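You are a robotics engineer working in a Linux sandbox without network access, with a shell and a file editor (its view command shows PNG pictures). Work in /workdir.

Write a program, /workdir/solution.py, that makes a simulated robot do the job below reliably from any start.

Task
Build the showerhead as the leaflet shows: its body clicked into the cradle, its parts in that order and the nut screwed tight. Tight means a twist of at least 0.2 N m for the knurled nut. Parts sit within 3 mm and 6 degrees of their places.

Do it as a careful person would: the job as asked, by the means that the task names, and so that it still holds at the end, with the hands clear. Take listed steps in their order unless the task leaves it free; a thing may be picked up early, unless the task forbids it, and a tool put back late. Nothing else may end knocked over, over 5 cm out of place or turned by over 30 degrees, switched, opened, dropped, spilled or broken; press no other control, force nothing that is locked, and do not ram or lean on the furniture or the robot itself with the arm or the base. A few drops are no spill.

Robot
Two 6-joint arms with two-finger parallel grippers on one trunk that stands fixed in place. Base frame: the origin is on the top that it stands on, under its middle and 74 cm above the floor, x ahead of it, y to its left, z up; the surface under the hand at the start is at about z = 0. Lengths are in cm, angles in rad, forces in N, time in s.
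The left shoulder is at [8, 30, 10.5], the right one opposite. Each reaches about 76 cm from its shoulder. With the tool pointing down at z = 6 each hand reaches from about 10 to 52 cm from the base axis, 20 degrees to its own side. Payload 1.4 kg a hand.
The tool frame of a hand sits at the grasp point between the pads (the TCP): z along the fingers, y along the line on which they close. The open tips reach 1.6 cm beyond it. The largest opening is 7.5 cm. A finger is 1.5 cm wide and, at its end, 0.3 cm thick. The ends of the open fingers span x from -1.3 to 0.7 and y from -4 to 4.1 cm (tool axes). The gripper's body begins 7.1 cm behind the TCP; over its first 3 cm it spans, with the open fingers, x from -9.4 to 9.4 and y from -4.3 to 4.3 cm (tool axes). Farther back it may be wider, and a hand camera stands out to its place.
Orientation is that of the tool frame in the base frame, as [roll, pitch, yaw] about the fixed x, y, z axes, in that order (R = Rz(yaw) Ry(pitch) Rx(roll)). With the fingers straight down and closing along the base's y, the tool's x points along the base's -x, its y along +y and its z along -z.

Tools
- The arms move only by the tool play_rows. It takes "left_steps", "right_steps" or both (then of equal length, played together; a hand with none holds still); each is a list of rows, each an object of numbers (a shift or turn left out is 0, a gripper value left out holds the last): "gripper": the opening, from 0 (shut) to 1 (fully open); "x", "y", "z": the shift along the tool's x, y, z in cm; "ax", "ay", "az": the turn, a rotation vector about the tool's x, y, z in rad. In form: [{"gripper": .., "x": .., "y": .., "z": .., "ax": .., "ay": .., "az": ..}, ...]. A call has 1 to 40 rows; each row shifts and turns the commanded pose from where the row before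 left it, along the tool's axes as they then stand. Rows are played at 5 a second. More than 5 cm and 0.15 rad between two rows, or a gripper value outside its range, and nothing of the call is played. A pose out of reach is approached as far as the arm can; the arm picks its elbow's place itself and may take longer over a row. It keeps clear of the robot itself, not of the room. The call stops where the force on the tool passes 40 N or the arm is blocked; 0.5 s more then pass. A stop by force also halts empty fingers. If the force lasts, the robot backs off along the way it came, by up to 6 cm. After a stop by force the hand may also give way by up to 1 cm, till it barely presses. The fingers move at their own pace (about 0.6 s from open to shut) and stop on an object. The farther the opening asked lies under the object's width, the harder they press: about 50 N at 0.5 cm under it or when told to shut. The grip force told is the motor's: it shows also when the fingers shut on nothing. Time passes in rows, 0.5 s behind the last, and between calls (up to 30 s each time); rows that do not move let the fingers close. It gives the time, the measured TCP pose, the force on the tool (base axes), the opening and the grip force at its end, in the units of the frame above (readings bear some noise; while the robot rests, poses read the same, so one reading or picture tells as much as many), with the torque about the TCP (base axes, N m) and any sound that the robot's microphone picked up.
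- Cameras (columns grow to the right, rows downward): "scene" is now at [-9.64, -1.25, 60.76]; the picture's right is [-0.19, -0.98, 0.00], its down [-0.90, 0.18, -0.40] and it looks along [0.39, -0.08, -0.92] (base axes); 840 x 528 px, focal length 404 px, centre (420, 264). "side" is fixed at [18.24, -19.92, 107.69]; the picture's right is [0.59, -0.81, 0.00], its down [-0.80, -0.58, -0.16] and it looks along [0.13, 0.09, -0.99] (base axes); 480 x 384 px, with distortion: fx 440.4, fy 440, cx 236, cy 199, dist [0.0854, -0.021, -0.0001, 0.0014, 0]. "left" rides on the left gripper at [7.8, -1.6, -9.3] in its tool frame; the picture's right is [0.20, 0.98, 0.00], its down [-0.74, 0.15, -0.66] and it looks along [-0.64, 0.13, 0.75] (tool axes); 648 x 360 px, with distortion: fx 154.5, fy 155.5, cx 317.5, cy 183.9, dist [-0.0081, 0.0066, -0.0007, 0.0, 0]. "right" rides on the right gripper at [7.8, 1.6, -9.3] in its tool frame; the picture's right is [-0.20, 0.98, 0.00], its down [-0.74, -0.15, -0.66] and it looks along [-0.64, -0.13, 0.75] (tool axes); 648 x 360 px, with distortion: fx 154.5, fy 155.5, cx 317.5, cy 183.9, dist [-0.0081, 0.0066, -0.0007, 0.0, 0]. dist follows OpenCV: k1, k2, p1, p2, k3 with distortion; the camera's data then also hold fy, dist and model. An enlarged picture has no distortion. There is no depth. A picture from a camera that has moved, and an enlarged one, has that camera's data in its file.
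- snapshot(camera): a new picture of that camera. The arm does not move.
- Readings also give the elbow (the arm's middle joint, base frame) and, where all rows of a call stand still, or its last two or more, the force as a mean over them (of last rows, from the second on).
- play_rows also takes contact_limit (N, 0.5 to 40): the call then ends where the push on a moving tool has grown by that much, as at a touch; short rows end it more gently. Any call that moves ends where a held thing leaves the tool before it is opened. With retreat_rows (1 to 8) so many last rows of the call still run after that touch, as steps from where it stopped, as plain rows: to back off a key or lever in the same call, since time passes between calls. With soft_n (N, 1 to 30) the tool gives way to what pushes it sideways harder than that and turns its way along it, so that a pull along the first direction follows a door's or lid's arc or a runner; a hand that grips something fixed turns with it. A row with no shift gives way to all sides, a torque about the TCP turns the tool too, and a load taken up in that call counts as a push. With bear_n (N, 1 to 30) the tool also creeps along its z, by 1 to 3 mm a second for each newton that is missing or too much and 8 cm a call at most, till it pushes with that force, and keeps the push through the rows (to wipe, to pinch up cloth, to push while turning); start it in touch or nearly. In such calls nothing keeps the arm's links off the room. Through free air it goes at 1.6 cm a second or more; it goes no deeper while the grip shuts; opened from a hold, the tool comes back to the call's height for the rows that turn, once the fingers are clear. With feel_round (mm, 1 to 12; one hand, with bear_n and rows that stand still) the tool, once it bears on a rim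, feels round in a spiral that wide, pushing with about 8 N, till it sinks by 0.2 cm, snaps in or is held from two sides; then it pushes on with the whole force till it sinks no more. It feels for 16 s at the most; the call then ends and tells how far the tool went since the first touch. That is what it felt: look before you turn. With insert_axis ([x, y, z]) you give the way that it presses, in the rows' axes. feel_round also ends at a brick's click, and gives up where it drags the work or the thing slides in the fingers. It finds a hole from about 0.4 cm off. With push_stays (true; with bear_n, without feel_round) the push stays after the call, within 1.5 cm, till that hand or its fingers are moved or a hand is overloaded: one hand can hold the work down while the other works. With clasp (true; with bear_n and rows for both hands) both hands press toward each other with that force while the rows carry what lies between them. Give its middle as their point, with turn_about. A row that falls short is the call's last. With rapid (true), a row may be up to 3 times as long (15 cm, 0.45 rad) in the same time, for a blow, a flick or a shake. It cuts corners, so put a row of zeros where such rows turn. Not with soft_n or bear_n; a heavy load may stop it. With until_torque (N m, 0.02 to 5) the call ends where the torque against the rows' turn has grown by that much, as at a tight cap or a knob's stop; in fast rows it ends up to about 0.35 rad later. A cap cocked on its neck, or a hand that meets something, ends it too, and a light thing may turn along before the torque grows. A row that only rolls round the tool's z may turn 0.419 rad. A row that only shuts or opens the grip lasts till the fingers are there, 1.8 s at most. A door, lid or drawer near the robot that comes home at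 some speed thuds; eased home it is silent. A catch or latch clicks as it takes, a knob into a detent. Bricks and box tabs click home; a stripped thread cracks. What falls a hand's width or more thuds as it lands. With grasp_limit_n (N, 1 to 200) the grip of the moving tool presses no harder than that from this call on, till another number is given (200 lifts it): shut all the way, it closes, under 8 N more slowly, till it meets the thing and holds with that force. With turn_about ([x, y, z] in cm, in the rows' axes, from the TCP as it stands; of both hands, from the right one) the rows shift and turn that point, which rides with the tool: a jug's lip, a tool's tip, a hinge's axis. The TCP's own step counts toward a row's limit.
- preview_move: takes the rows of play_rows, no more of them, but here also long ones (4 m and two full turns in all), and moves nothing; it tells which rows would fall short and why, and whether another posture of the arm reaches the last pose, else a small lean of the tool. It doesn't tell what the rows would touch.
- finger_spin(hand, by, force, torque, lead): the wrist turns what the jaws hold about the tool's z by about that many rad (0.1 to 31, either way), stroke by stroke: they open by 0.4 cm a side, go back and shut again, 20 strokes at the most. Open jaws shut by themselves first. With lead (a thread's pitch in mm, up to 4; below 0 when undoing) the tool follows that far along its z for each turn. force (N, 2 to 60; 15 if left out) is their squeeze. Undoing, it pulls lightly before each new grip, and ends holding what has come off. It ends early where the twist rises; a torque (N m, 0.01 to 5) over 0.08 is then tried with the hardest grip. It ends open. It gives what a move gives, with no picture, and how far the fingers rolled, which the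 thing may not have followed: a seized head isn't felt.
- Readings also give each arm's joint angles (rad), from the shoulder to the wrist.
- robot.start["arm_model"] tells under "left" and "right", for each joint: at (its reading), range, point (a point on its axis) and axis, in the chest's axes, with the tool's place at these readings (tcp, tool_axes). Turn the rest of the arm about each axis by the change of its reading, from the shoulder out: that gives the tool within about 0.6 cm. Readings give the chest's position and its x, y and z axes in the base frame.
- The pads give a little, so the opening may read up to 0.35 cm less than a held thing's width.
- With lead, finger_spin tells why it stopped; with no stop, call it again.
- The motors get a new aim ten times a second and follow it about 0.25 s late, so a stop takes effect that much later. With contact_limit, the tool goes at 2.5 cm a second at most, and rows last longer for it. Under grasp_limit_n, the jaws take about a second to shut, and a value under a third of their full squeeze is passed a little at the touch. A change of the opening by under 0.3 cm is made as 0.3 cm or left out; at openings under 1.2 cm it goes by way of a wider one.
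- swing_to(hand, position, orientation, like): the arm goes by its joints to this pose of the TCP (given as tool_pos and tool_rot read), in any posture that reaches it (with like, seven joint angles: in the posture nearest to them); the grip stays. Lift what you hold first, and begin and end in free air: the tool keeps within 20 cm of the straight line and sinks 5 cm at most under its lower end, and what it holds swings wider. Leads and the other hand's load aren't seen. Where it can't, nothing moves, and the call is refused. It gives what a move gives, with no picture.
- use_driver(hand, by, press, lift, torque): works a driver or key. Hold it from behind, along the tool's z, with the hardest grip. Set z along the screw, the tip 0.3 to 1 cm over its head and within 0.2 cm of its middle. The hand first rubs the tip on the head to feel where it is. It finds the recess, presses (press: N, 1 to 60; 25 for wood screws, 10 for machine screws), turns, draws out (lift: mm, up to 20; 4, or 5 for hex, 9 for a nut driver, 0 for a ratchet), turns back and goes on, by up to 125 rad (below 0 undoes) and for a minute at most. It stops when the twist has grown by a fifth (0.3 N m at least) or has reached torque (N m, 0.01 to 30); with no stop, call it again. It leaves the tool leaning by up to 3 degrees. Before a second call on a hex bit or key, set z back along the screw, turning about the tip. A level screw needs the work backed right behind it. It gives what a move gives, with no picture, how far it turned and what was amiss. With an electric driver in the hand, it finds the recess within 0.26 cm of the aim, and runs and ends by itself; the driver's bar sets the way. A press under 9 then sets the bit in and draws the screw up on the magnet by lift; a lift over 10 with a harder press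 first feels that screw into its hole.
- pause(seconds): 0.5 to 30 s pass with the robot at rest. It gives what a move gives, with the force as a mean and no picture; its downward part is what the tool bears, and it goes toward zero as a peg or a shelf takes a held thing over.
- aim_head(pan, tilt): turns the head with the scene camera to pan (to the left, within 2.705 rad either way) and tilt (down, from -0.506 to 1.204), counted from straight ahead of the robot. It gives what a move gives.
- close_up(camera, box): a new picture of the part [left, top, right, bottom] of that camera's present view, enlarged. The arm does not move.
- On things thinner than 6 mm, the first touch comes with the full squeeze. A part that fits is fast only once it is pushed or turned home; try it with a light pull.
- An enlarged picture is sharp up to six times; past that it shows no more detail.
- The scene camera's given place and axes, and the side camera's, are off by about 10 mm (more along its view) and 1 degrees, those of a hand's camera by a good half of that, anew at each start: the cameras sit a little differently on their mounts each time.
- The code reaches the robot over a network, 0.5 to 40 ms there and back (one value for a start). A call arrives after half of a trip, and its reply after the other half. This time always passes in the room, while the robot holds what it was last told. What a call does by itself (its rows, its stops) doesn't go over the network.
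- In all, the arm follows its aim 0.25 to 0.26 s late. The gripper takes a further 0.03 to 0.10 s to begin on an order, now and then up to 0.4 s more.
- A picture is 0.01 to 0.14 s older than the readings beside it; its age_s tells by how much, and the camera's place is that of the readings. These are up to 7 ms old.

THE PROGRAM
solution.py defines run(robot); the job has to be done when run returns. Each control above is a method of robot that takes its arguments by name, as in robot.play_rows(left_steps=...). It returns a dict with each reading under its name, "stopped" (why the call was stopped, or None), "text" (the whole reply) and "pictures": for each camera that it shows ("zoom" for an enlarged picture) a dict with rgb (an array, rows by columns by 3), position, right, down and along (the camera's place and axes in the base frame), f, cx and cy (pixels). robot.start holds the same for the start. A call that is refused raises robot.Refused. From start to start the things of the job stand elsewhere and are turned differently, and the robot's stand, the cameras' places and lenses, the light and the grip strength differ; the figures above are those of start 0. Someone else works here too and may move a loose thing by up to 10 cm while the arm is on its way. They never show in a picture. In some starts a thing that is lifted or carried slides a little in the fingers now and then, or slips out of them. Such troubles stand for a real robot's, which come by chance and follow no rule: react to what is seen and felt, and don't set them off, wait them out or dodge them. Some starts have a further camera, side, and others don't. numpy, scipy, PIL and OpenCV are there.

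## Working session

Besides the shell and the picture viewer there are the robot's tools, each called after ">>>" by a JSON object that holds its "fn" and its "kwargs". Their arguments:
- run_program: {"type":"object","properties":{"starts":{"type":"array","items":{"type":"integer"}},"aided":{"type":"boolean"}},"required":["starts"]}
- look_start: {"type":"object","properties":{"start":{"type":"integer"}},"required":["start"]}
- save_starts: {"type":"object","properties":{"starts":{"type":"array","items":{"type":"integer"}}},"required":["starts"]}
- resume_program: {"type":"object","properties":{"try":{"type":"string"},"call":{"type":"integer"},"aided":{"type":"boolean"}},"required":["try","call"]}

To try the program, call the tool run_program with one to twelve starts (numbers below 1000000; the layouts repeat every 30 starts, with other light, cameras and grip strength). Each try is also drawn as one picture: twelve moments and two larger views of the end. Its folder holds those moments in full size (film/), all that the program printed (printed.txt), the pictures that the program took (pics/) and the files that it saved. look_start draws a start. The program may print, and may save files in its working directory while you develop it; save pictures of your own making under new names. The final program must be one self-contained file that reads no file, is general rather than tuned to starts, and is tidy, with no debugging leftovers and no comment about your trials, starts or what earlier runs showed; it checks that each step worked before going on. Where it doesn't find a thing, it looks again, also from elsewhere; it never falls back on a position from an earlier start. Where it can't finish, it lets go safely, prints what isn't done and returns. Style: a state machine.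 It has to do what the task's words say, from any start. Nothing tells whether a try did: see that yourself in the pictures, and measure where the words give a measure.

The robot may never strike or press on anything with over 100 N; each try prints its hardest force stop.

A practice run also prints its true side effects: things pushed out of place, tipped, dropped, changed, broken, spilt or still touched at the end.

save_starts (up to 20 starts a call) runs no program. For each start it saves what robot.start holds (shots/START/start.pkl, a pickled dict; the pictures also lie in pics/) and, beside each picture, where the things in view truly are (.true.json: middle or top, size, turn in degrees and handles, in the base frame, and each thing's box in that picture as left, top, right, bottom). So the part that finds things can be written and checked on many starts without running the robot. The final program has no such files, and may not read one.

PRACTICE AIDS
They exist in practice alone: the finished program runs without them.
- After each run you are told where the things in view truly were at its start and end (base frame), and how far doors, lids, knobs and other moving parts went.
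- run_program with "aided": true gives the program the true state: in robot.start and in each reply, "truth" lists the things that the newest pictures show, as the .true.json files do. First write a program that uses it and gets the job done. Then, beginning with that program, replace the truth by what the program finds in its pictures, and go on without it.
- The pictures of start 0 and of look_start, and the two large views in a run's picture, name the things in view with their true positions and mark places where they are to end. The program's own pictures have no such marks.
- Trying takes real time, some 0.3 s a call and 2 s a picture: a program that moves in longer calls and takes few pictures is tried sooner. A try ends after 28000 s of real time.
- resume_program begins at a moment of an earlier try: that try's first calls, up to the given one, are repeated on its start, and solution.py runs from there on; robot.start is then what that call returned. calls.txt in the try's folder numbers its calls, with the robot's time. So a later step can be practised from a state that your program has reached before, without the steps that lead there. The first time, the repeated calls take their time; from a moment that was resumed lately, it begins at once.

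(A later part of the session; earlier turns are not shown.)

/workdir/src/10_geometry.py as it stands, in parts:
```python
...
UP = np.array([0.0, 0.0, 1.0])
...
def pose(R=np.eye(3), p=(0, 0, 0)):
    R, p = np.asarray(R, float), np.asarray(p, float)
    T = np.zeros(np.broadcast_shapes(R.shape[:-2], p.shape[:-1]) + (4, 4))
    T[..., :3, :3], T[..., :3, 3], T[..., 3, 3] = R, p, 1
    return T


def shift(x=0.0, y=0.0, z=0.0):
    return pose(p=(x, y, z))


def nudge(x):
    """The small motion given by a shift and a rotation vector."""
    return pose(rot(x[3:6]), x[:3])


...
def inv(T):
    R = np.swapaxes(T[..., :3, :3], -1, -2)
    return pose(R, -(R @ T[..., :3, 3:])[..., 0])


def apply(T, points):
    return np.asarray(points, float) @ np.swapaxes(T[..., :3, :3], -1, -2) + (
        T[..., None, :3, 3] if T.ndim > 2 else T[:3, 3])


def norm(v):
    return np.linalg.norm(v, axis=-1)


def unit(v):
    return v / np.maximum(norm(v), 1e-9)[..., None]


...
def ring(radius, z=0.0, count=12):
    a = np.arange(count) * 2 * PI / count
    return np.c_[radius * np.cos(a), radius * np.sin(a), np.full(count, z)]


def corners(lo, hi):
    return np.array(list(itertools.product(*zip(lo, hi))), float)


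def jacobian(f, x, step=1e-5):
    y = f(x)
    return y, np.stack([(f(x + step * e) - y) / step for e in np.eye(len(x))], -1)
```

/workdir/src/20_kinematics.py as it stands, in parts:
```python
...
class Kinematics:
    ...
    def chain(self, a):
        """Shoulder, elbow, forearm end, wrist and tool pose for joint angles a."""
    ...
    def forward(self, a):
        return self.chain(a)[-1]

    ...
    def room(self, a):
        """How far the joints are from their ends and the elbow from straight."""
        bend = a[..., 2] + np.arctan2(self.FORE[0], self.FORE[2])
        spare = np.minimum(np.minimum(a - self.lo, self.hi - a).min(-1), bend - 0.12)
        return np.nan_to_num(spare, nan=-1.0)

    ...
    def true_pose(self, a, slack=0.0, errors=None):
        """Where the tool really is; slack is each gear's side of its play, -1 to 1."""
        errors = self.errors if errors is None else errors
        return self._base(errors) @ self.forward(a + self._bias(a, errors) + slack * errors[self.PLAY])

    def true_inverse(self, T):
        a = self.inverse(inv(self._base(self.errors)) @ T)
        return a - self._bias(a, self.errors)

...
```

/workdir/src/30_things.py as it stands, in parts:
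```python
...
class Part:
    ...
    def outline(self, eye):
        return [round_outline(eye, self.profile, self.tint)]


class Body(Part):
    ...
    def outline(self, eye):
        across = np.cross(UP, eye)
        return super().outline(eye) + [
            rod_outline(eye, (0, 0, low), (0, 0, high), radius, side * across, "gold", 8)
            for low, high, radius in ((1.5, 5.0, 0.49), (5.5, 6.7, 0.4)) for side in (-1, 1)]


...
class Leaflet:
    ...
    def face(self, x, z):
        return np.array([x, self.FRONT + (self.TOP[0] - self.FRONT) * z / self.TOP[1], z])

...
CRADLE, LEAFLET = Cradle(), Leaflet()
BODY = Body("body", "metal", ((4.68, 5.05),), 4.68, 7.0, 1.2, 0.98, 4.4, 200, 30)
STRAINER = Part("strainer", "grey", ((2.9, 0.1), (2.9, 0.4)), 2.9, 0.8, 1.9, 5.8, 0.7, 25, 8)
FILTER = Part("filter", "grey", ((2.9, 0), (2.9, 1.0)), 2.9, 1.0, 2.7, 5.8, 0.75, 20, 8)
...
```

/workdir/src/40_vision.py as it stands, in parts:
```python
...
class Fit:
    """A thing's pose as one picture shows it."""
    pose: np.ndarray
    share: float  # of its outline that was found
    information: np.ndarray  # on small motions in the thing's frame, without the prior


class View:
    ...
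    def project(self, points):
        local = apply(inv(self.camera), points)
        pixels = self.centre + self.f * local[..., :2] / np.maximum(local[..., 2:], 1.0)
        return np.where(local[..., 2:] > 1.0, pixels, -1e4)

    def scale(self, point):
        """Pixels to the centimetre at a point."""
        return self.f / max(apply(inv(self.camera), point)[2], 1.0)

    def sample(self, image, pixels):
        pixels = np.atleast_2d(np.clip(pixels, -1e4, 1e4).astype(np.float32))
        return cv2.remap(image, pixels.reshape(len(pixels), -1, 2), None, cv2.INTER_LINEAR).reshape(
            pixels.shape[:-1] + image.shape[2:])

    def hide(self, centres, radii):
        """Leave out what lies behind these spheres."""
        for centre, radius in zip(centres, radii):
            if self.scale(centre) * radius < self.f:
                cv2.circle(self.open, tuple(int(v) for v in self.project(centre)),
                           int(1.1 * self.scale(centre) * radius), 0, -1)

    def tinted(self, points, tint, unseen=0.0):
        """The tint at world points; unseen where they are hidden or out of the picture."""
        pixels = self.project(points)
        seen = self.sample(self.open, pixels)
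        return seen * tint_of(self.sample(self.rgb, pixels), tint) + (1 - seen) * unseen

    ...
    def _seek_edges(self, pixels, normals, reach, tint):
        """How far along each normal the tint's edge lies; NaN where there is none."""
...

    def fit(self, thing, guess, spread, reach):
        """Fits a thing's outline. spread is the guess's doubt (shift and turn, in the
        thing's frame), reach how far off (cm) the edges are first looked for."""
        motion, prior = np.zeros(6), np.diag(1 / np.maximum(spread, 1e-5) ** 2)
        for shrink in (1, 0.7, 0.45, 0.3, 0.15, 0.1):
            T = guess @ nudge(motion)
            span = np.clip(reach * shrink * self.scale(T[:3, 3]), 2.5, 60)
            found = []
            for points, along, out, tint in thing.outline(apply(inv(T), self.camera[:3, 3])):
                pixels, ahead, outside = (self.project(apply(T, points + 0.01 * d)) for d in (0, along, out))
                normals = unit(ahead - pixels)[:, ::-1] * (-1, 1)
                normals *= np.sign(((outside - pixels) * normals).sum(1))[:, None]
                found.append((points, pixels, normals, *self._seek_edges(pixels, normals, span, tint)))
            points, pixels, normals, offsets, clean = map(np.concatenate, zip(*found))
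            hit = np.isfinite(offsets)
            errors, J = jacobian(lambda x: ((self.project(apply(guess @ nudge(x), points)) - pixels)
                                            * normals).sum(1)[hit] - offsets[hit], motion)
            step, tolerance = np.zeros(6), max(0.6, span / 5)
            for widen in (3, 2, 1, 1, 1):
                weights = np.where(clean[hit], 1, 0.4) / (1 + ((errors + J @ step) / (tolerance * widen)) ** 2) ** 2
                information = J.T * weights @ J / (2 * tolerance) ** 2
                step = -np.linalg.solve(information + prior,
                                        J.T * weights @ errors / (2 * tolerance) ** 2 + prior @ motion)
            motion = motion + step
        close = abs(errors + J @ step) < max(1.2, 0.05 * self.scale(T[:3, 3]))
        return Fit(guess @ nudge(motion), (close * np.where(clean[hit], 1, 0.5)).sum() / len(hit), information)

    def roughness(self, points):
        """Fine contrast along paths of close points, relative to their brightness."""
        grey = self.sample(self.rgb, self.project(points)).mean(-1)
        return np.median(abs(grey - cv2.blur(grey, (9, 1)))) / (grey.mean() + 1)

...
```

View /workdir/tmp/a.png

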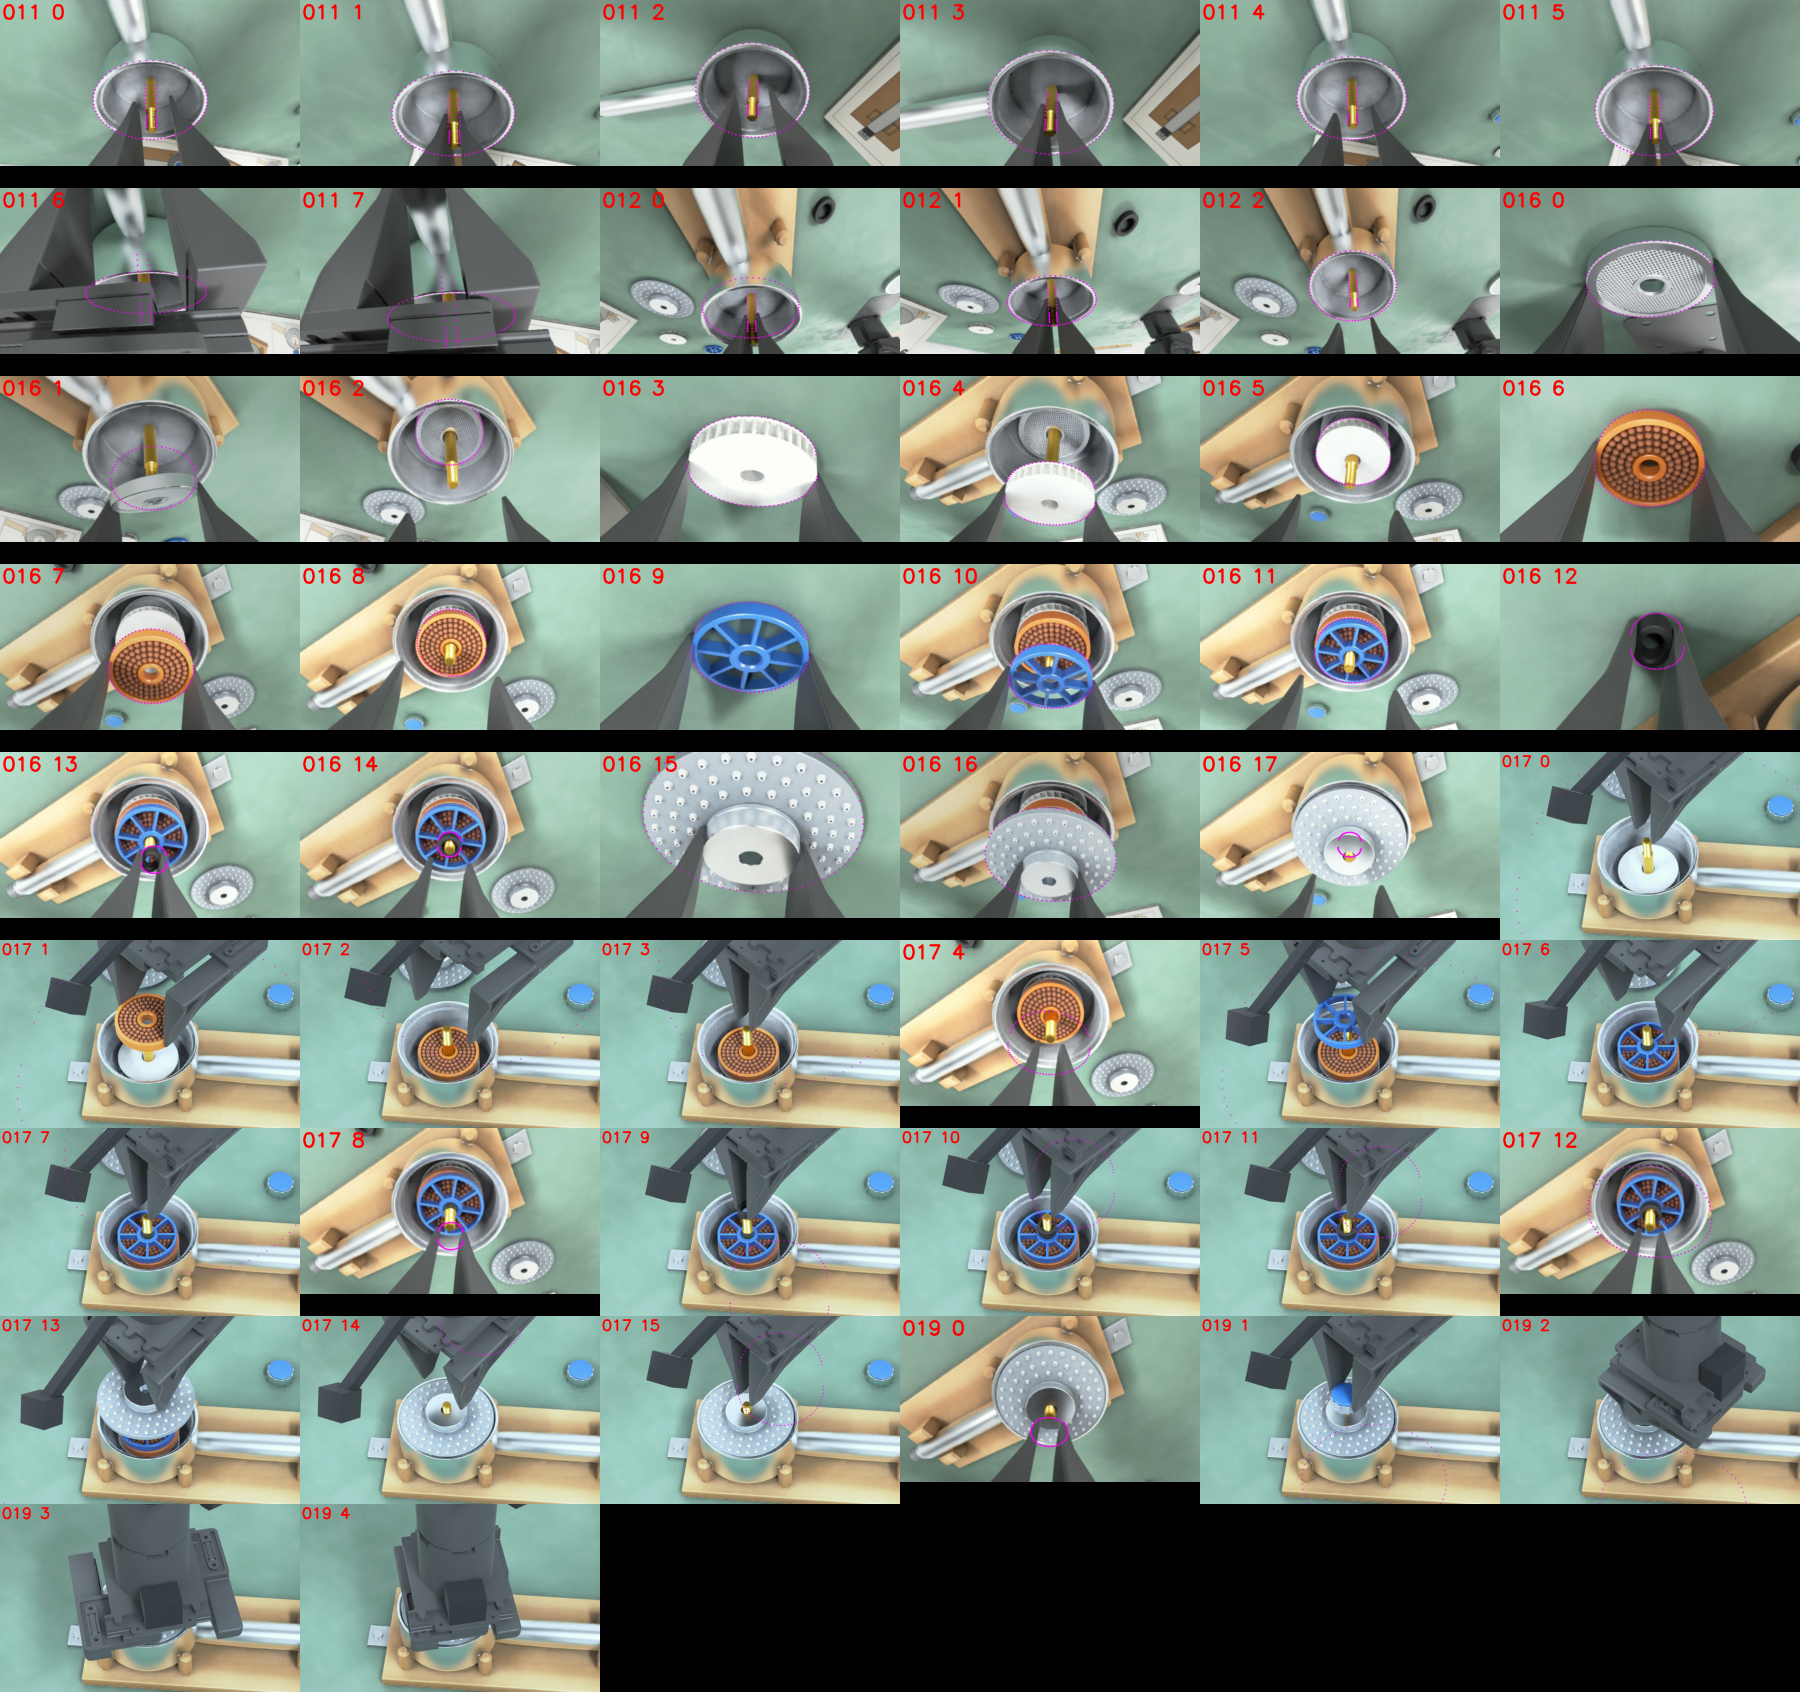

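```bash
cd /workdir; cat > src/00_head.py <<'EOF'
"""Builds the filter showerhead of the leaflet. Lengths are in cm, angles in rad."""
import itertools
from collections import Counter
from dataclasses import dataclass

import cv2
import numpy as np
from scipy.sparse.csgraph import dijkstra
from scipy.spatial.distance import cdist
from scipy.spatial.transform import Rotation


class Setback(Exception):
    """A step did not work out; the job looks round and tries again."""


EOF
python - <<'EOF'
import re
p='/workdir/src/40_vision.py'; s=open(p).read()
old=s[s.index('    def hide(self'):s.index('    def tinted(')]
new='''    def hide(self, balls, margin=0.0):
        """Leave out what lies behind the hull of these spheres (x, y, z, radius)."""
        depth = apply(inv(self.camera), balls[:, :3])[:, 2]
        ahead = depth > np.maximum(1.2 * balls[:, 3], 1.0)
        if ahead.any():
            radii = self.f * (balls[ahead, 3] + margin) / depth[ahead]
            rims = self.project(balls[ahead, :3])[:, None] + radii[:, None, None] * ring(1.0)[:, :2]
            cv2.fillConvexPoly(self.open, cv2.convexHull(rims.reshape(-1, 2).astype(np.int32)), 0)

'''
s=s.replace(old,new)
old=s[s.index('    def fit(self'):s.index('    def roughness(')]
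new='''    def fit(self, thing, guess, spread, reach, frame=None):
        """Fits a thing's outline. spread is the guess's doubt (shift and turn, in frame or
        else in the thing's own), reach how far off (cm) the edges are first looked for."""
        frame = guess if frame is None else frame
        motion, prior = np.zeros(6), np.diag(1 / np.maximum(spread, 1e-5) ** 2)

        def moved(x):
            return frame @ nudge(x) @ inv(frame) @ guess

        for shrink in (1, 0.7, 0.45, 0.3, 0.15, 0.1):
            T = moved(motion)
            span = np.clip(reach * shrink * self.scale(T[:3, 3]), 2.5, 60)
            found = []
            for points, along, out, tint in thing.outline(apply(inv(T), self.camera[:3, 3])):
                pixels, ahead, outside = (self.project(apply(T, points + 0.01 * d)) for d in (0, along, out))
                normals = unit(ahead - pixels)[:, ::-1] * (-1, 1)
                normals *= np.sign(((outside - pixels) * normals).sum(1))[:, None]
                found.append((points, pixels, normals, *self._seek_edges(pixels, normals, span, tint)))
            points, pixels, normals, offsets, clean = map(np.concatenate, zip(*found))
            hit = np.isfinite(offsets)
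            errors, J = jacobian(lambda x: ((self.project(apply(moved(x), points)) - pixels)
                                            * normals).sum(1)[hit] - offsets[hit], motion)
            step, tolerance = np.zeros(6), max(0.6, span / 5)
            for widen in (3, 2, 1, 1, 1):
                misfit = (errors + J @ step) / (tolerance * widen)
                weighted = J.T * np.where(clean[hit], 1, 0.4) / (2 * tolerance * (1 + misfit ** 2)) ** 2
                step = -np.linalg.solve(weighted @ J + prior, weighted @ errors + prior @ motion)
            motion = motion + step
        close = abs(errors + J @ step) < max(1.2, 0.05 * self.scale(T[:3, 3]))
        visible = max((self.sample(self.open, pixels) > 0.99).sum(), 0.3 * len(hit))
        return Fit(moved(motion), (close * np.where(clean[hit], 1, 0.7)).sum() / visible, weighted @ J)

'''
s=s.replace(old,new)
s=s.replace("share: float  # of its outline that was found","share: float  # of its visible outline that was found")
open(p,'w').write(s)
p='/workdir/src/30_things.py'; s=open(p).read()
s=s.replace('((2.9, 0.1), (2.9, 0.4)), 2.9, 0.8','((2.88, 0.78),), 2.9, 0.8')
open(p,'w').write(s)
EOF
cat > src/50_room.py <<'EOF'
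# ------------------------------------------------- obstacles and clearance

@dataclass
class Solid:
    """A convex obstacle, bounded by planes."""
    normals: np.ndarray
    offsets: np.ndarray

    def distance(self, points):
        return (self.normals @ points.T - self.offsets[:, None]).max(0)


@dataclass
class Balls:
    """An obstacle made of spheres (x, y, z, radius)."""
    balls: np.ndarray

    def distance(self, points):
        return (cdist(self.balls[:, :3], points) - self.balls[:, 3:]).min(0)


@dataclass
class Tube:
    """An upright, hollow wall."""
    frame: np.ndarray
    inner: float
    outer: float
    top: float

    def distance(self, points):
        x, y, z = apply(inv(self.frame), points).T
        radius = np.hypot(x, y)
        return np.max([self.inner - radius, radius - self.outer, z - self.top], 0)


def solid(T, normals, points):
    """The tightest solid with these face normals round points, all given in frame T."""
    normals = unit(np.asarray(normals, float)) @ T[:3, :3].T
    return Solid(normals, (apply(T, points) @ normals.T).max(0))


def block(T, lo, hi):
    return solid(T, np.r_[np.eye(3), -np.eye(3)[:2]], corners(lo, hi))


def placed(T, balls):
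    """Spheres given in frame(s) T, in the outer frame."""
    centres = apply(T, balls[:, :3])
    return np.concatenate([centres, np.broadcast_to(balls[:, 3:], centres.shape[:-1] + (1,))], -1)


def balls_of(part):
    """Groups of spheres that fill a part."""
    if part is BODY:
        start, end, height, radius = part.HANDLE
        cup = np.r_[ring(part.radius - 1.2, 1.2), ring(part.radius - 1.2, part.RIM - 1.0)]
        return [np.c_[cup, [1.2] * len(cup)],
                np.linspace((start, 0, height, radius), (end - 1, 0, height, radius), 10)]
    radius = min(part.height, 1.0) / 2
    return [np.c_[ring(part.radius - radius, radius), [radius] * 12]]


def solids_of(thing, T):
    if thing is LEAFLET:
        prism = [(x, y, z) for x in (-thing.HALF, thing.HALF)
                 for y, z in ((thing.FRONT, 0), thing.TOP, (thing.BACK, 0))]
        facing = np.cross((1, 0, 0), thing.face(0, 1) - thing.face(0, 0))
        return [solid(T, [facing, (1, 0, 0), (-1, 0, 0), (0, 1, 0), UP], prism)]
    if thing is CRADLE:
        pegs = [(x, y, z, 0.65) for x, y in corners([-thing.PEG] * 2, [thing.PEG] * 2)
                for z in (1.8, 2.6, thing.PEG_TOP - 0.6)]
        return [block(T, thing.LO, thing.HI), block(T, (-8.6, -1.3, 0), (21.7, 1.3, 0.8)),
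                block(T, (14.3, -3, 0), (17.4, 3, thing.PEG_TOP)), Balls(placed(T, np.array(pegs)))]
    if thing is BODY:
        return [Tube(T, 4.42, thing.radius, thing.RIM), Tube(T, 4.15, thing.radius, 4.5),
                Tube(T, -9.0, 0.49, thing.TIP), Balls(placed(T, balls_of(thing)[1]))]
    return [Tube(T, -9.0, thing.radius, thing.height)]


def finger_balls():
    """Spheres along one tapering finger whose pad lies in the plane y = 0."""
    balls = []
    for depth in (0.1, 0.6, 1.2, 1.8, 2.4, 3.0, 3.6, 4.4, 5.6):
        radius = np.interp(depth, (0, 2, 3, 4, 6), (0.2, 0.56, 0.85, 1.25, 2.2)) / 2
        balls += [(x, radius, 1.6 - depth, radius)
                  for x in np.linspace(0.7 - radius, radius - 0.3 - depth, 2 + int(depth / 1.5))]
    return np.array(balls)


FINGER = finger_balls()
GRIPPER = np.array([(x, y, -6.8, 2.2) for x in (-1.2, -4.6, -8.0) for y in (-3.8, 0, 3.8)]
                   + [(-4.4, 0, z, 3.5) for z in (-10.5, -14.5, -18.5)])
HAND_CAMERA = np.array([(8.7, -1.8, -10.5, 1.9), (4.0, -1.0, -11.0, 1.2)])
MAST = np.linspace((2.5, 0, 0, 2.9), (-14.8, 0, 50, 2.9), 20)
MAST_FOOT = np.linspace((-0.45, 0, 0, 5.4), (-0.45, 0, 5.2, 5.4), 3)


def hand_balls(side, opening):
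    """Groups of spheres that cover the hand, in the tool frame."""
    finger = FINGER + (0, opening / 2, 0, 0)
    return [finger, finger * (1, -1, 1, 1), GRIPPER, HAND_CAMERA * (1, side, 1, 1)]


def link_balls(shoulder, elbow, end, wrist):
    """Groups of spheres that cover the upper arm and the forearm."""
    upper = [(shoulder + share * (elbow - shoulder), 4.1) for share in np.linspace(0.1, 0.85, 6)]
    fore = [(elbow + share * (end - elbow), radius)
            for share, radius in zip(np.linspace(0, 1, 5), (5.5, 5.5, 4.5, 4.0, 4.0))] + [((end + wrist) / 2, 3.8)]
    return [np.stack([np.insert(centre, 3, radius, -1) for centre, radius in link], -2) for link in (upper, fore)]


class Room:
    """Where things stand, and ways for an arm between them."""

    MARGIN = 2.0
    LEVERS = np.array([40, 35, 28, 22, 22, 10.0])  # cm of travel to the radian, joint by joint

    def __init__(self, arms):
        self.arms = arms
        self.places = {}
        self.walls = []
        self.clutter = BODY.TIP  # how tall a loose thing can be, wherever it has been put

    def obstacles(self, arm, ignore=()):
        solids = list(self.walls)
        for thing, T in self.places.items():
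            if thing not in ignore:
                solids += solids_of(thing, T)
        for each in self.arms:
            solids.append(block(pose(p=each.origin * (1, 1, 0)), (-3.8, -10, 0), (3.8, 10, 1.0)))
            if each is not arm:
                balls = np.concatenate(each.balls())
                solids.append(Balls(balls[balls[:, 3] > 0.5]))
        return solids

    def clearance(self, arm, angles, opening, solids, load=(), clutter=0.0):
        """The least gap between the arm at each row of angles and all else. Gaps to the
        robot itself count fourfold; the bench's counts less where clutter is to be passed over."""
        upper, fore = link_balls(*arm.chain(angles)[:4])
        hand = placed(arm.true_pose(angles), np.concatenate(hand_balls(arm.side, opening) + list(load)))
        balls = np.concatenate([hand, fore, upper[:, 2:]], 1)

        def gap(solids, balls):
            points = balls[..., :3].reshape(-1, 3)
            distances = np.min([each.distance(points) for each in solids], 0)
            return (distances.reshape(balls.shape[:2]) - balls[..., 3]).min(1)

        bench = (balls[..., 2] - balls[..., 3]).min(1) * self.MARGIN / (self.MARGIN + clutter)
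        folded = norm(hand[:, ::2, None, :3] - upper[:, None, :, :3]) - hand[:, ::2, None, 3] - upper[:, None, :, 3]
        own = np.min([gap([Balls(arm.base_ball)], hand), gap([Balls(np.r_[MAST, MAST_FOOT])], balls),
                      folded.min((1, 2))], 0)
        return np.min([gap(solids, balls), bench, 4 * own], 0)

    def route(self, arm, goal, opening, load=(), ignore=()):
        """Joint angles of the corners of a clear way to goal. A load is kept level and low."""
        ends, solids = np.array([arm.angles, goal]), self.obstacles(arm, ignore)
        end_gaps = self.clearance(arm, ends, opening, solids, load, self.clutter)

        def clear(angles):
            away = cdist(angles * self.LEVERS, ends * self.LEVERS)
            needed = np.minimum((0.8 * end_gaps - 0.15 + 0.1 * away).min(1), self.MARGIN)
            gaps = self.clearance(arm, angles, opening, solids, load, self.clutter)
            return (gaps >= needed) & (arm.room(angles) > min(0.03, arm.room(ends).min() - 0.01))

        def passable(a, b):
            return clear(np.linspace(a, b, 2 + int(norm((b - a) * self.LEVERS) / 1.5))).all()

        if passable(*ends):
            return [goal]
        random = np.random.default_rng(0)
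        above = np.concatenate([arm.true_inverse(shift(z=z) @ arm.true_pose(ends)) for z in (1.5, 3, 5, 8, 12)])
        for wide in (0.6, 1.0, 1.8):
            scatter = wide * np.array((0.5, 0.4, 0.4, 0.03, 0.02, 0.6) if load else (0.6, 0.5, 0.5, 0.5, 0.3, 0.8))
            noise = random.normal(size=(600, 6)) * scatter * random.random((600, 1))
            noise[:, 3] -= noise[:, 1] + noise[:, 2]
            nodes = np.r_[above, ends[0] + np.clip(random.uniform(-0.2, 1.2, (600, 1)), 0, 1) * (goal - ends[0]) + noise]
            nodes = nodes[arm.room(nodes) > 0.03]
            nodes = np.r_[ends, nodes[clear(nodes)][:130]]
            toll = np.exp(arm.forward(nodes)[:, 2, 3] / 12) if load else np.ones(len(nodes))
            way = shortest_way((cdist(nodes * self.LEVERS, nodes * self.LEVERS) + 3) * (toll + toll[:, None]),
                               lambda i, j: passable(nodes[i], nodes[j]))
            if way:
                return list(nodes[way[1:]])
        raise Setback(f"the {arm.hand} arm finds no clear way")


def shortest_way(costs, passable, tries=500):
    """The cheapest chain of nodes from 0 to 1; links are tested only when they are wanted."""
    tested = set()
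    for _ in range(tries):
        _, onward = dijkstra(costs, indices=1, return_predecessors=True)
        if onward[0] < 0:
            break
        way = [0]
        while way[-1] != 1:
            way.append(onward[way[-1]])
        for i, j in zip(way, way[1:]):
            if (i, j) not in tested and not passable(i, j):
                costs[i, j] = costs[j, i] = 0
                break
            tested.add((i, j))
        else:
            return way
    return None


EOF
python - <<'EOF'
import pickle,glob
L=pickle.load(open('/workdir/runs/013_start1/log.pkl','rb'))
print([k for k in L[-1][2]]); print(L[3][2]['text'][:900])
import collections
for r in sorted(glob.glob('/workdir/runs/0[012]*_start1/log.pkl')):
    L=pickle.load(open(r,'rb'))
    for n,k,e in L:
        if e.get('stopped'): print(r[14:17],n,repr(e['stopped']))
EOF
```

```text
['stopped', 'text', '4.40 times; it has an f, cx and cy of its own', 'truth', 'cams', 'wall']
clock: 50.8
left_tool_pos: [39.81, 29.36, 11.34]
left_tool_rot: [-3.128, -0.007, -3.138]
left_force: [-0.2, -0.6, -0.2]
left_mean force: [-0.05, 0.04, -0.24]
left_wrist_torque: [0.01, 0.01, -0.02]
left_gripper_width: 7.49
left_grip_force: 0.0
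left_joint angles: [0.01, 0.438, 0.0, 1.337, 1.374, 1.557, 0.014]
left_elbow: [19.21, 29.89, 34.42]
right_tool_pos: [31.34, 7.28, 6.46]
right_tool_rot: [3.131, 0.353, -1.566]
right_force: [2.3, 1.1, 18.5]
right_mean force: [1.71, 1.02, 18.85]
right_wrist_torque: [-0.28, 0.26, 0.03]
right_gripper_width: 0.91
right_grip_force: 54.4
right_joint angles: [0.949, 0.588, 0.0, 1.295, 0.976, 1.358, -0.599]
right_elbow: [15.7, -16.5, 32.51]
right joints allow a turn about the tool's z of: [2.793, -1.396]
chest position: [-0.0, -0.01, 10.49]
chest axes: [[1.0, 0.0, 0.0002], [0.0, 1.0, 0.0], [-0.0002, 0.0, 1.0]]
head pan, tilt: [0.068, 1.068]
010 play_rows "stopped in row 17 (right hand): the force on the tool changed by as much as was asked; the commanded pose now lies on the row's line, as far along as the tool got"
018 finger_spin 'the arm has no room for the strokes'
019 finger_spin 'the arm has no room for the strokes'
020 play_rows 'stopped in row 7 (left hand): the held thing left the tool; the commanded pose is now the measured one'
022 play_rows 'stopped in row 3 (left hand): the held thing left the tool; the commanded pose is now the measured one'
023 play_rows 'stopped in row 3 (left hand): the held thing left the tool; the commanded pose is now the measured one'
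```

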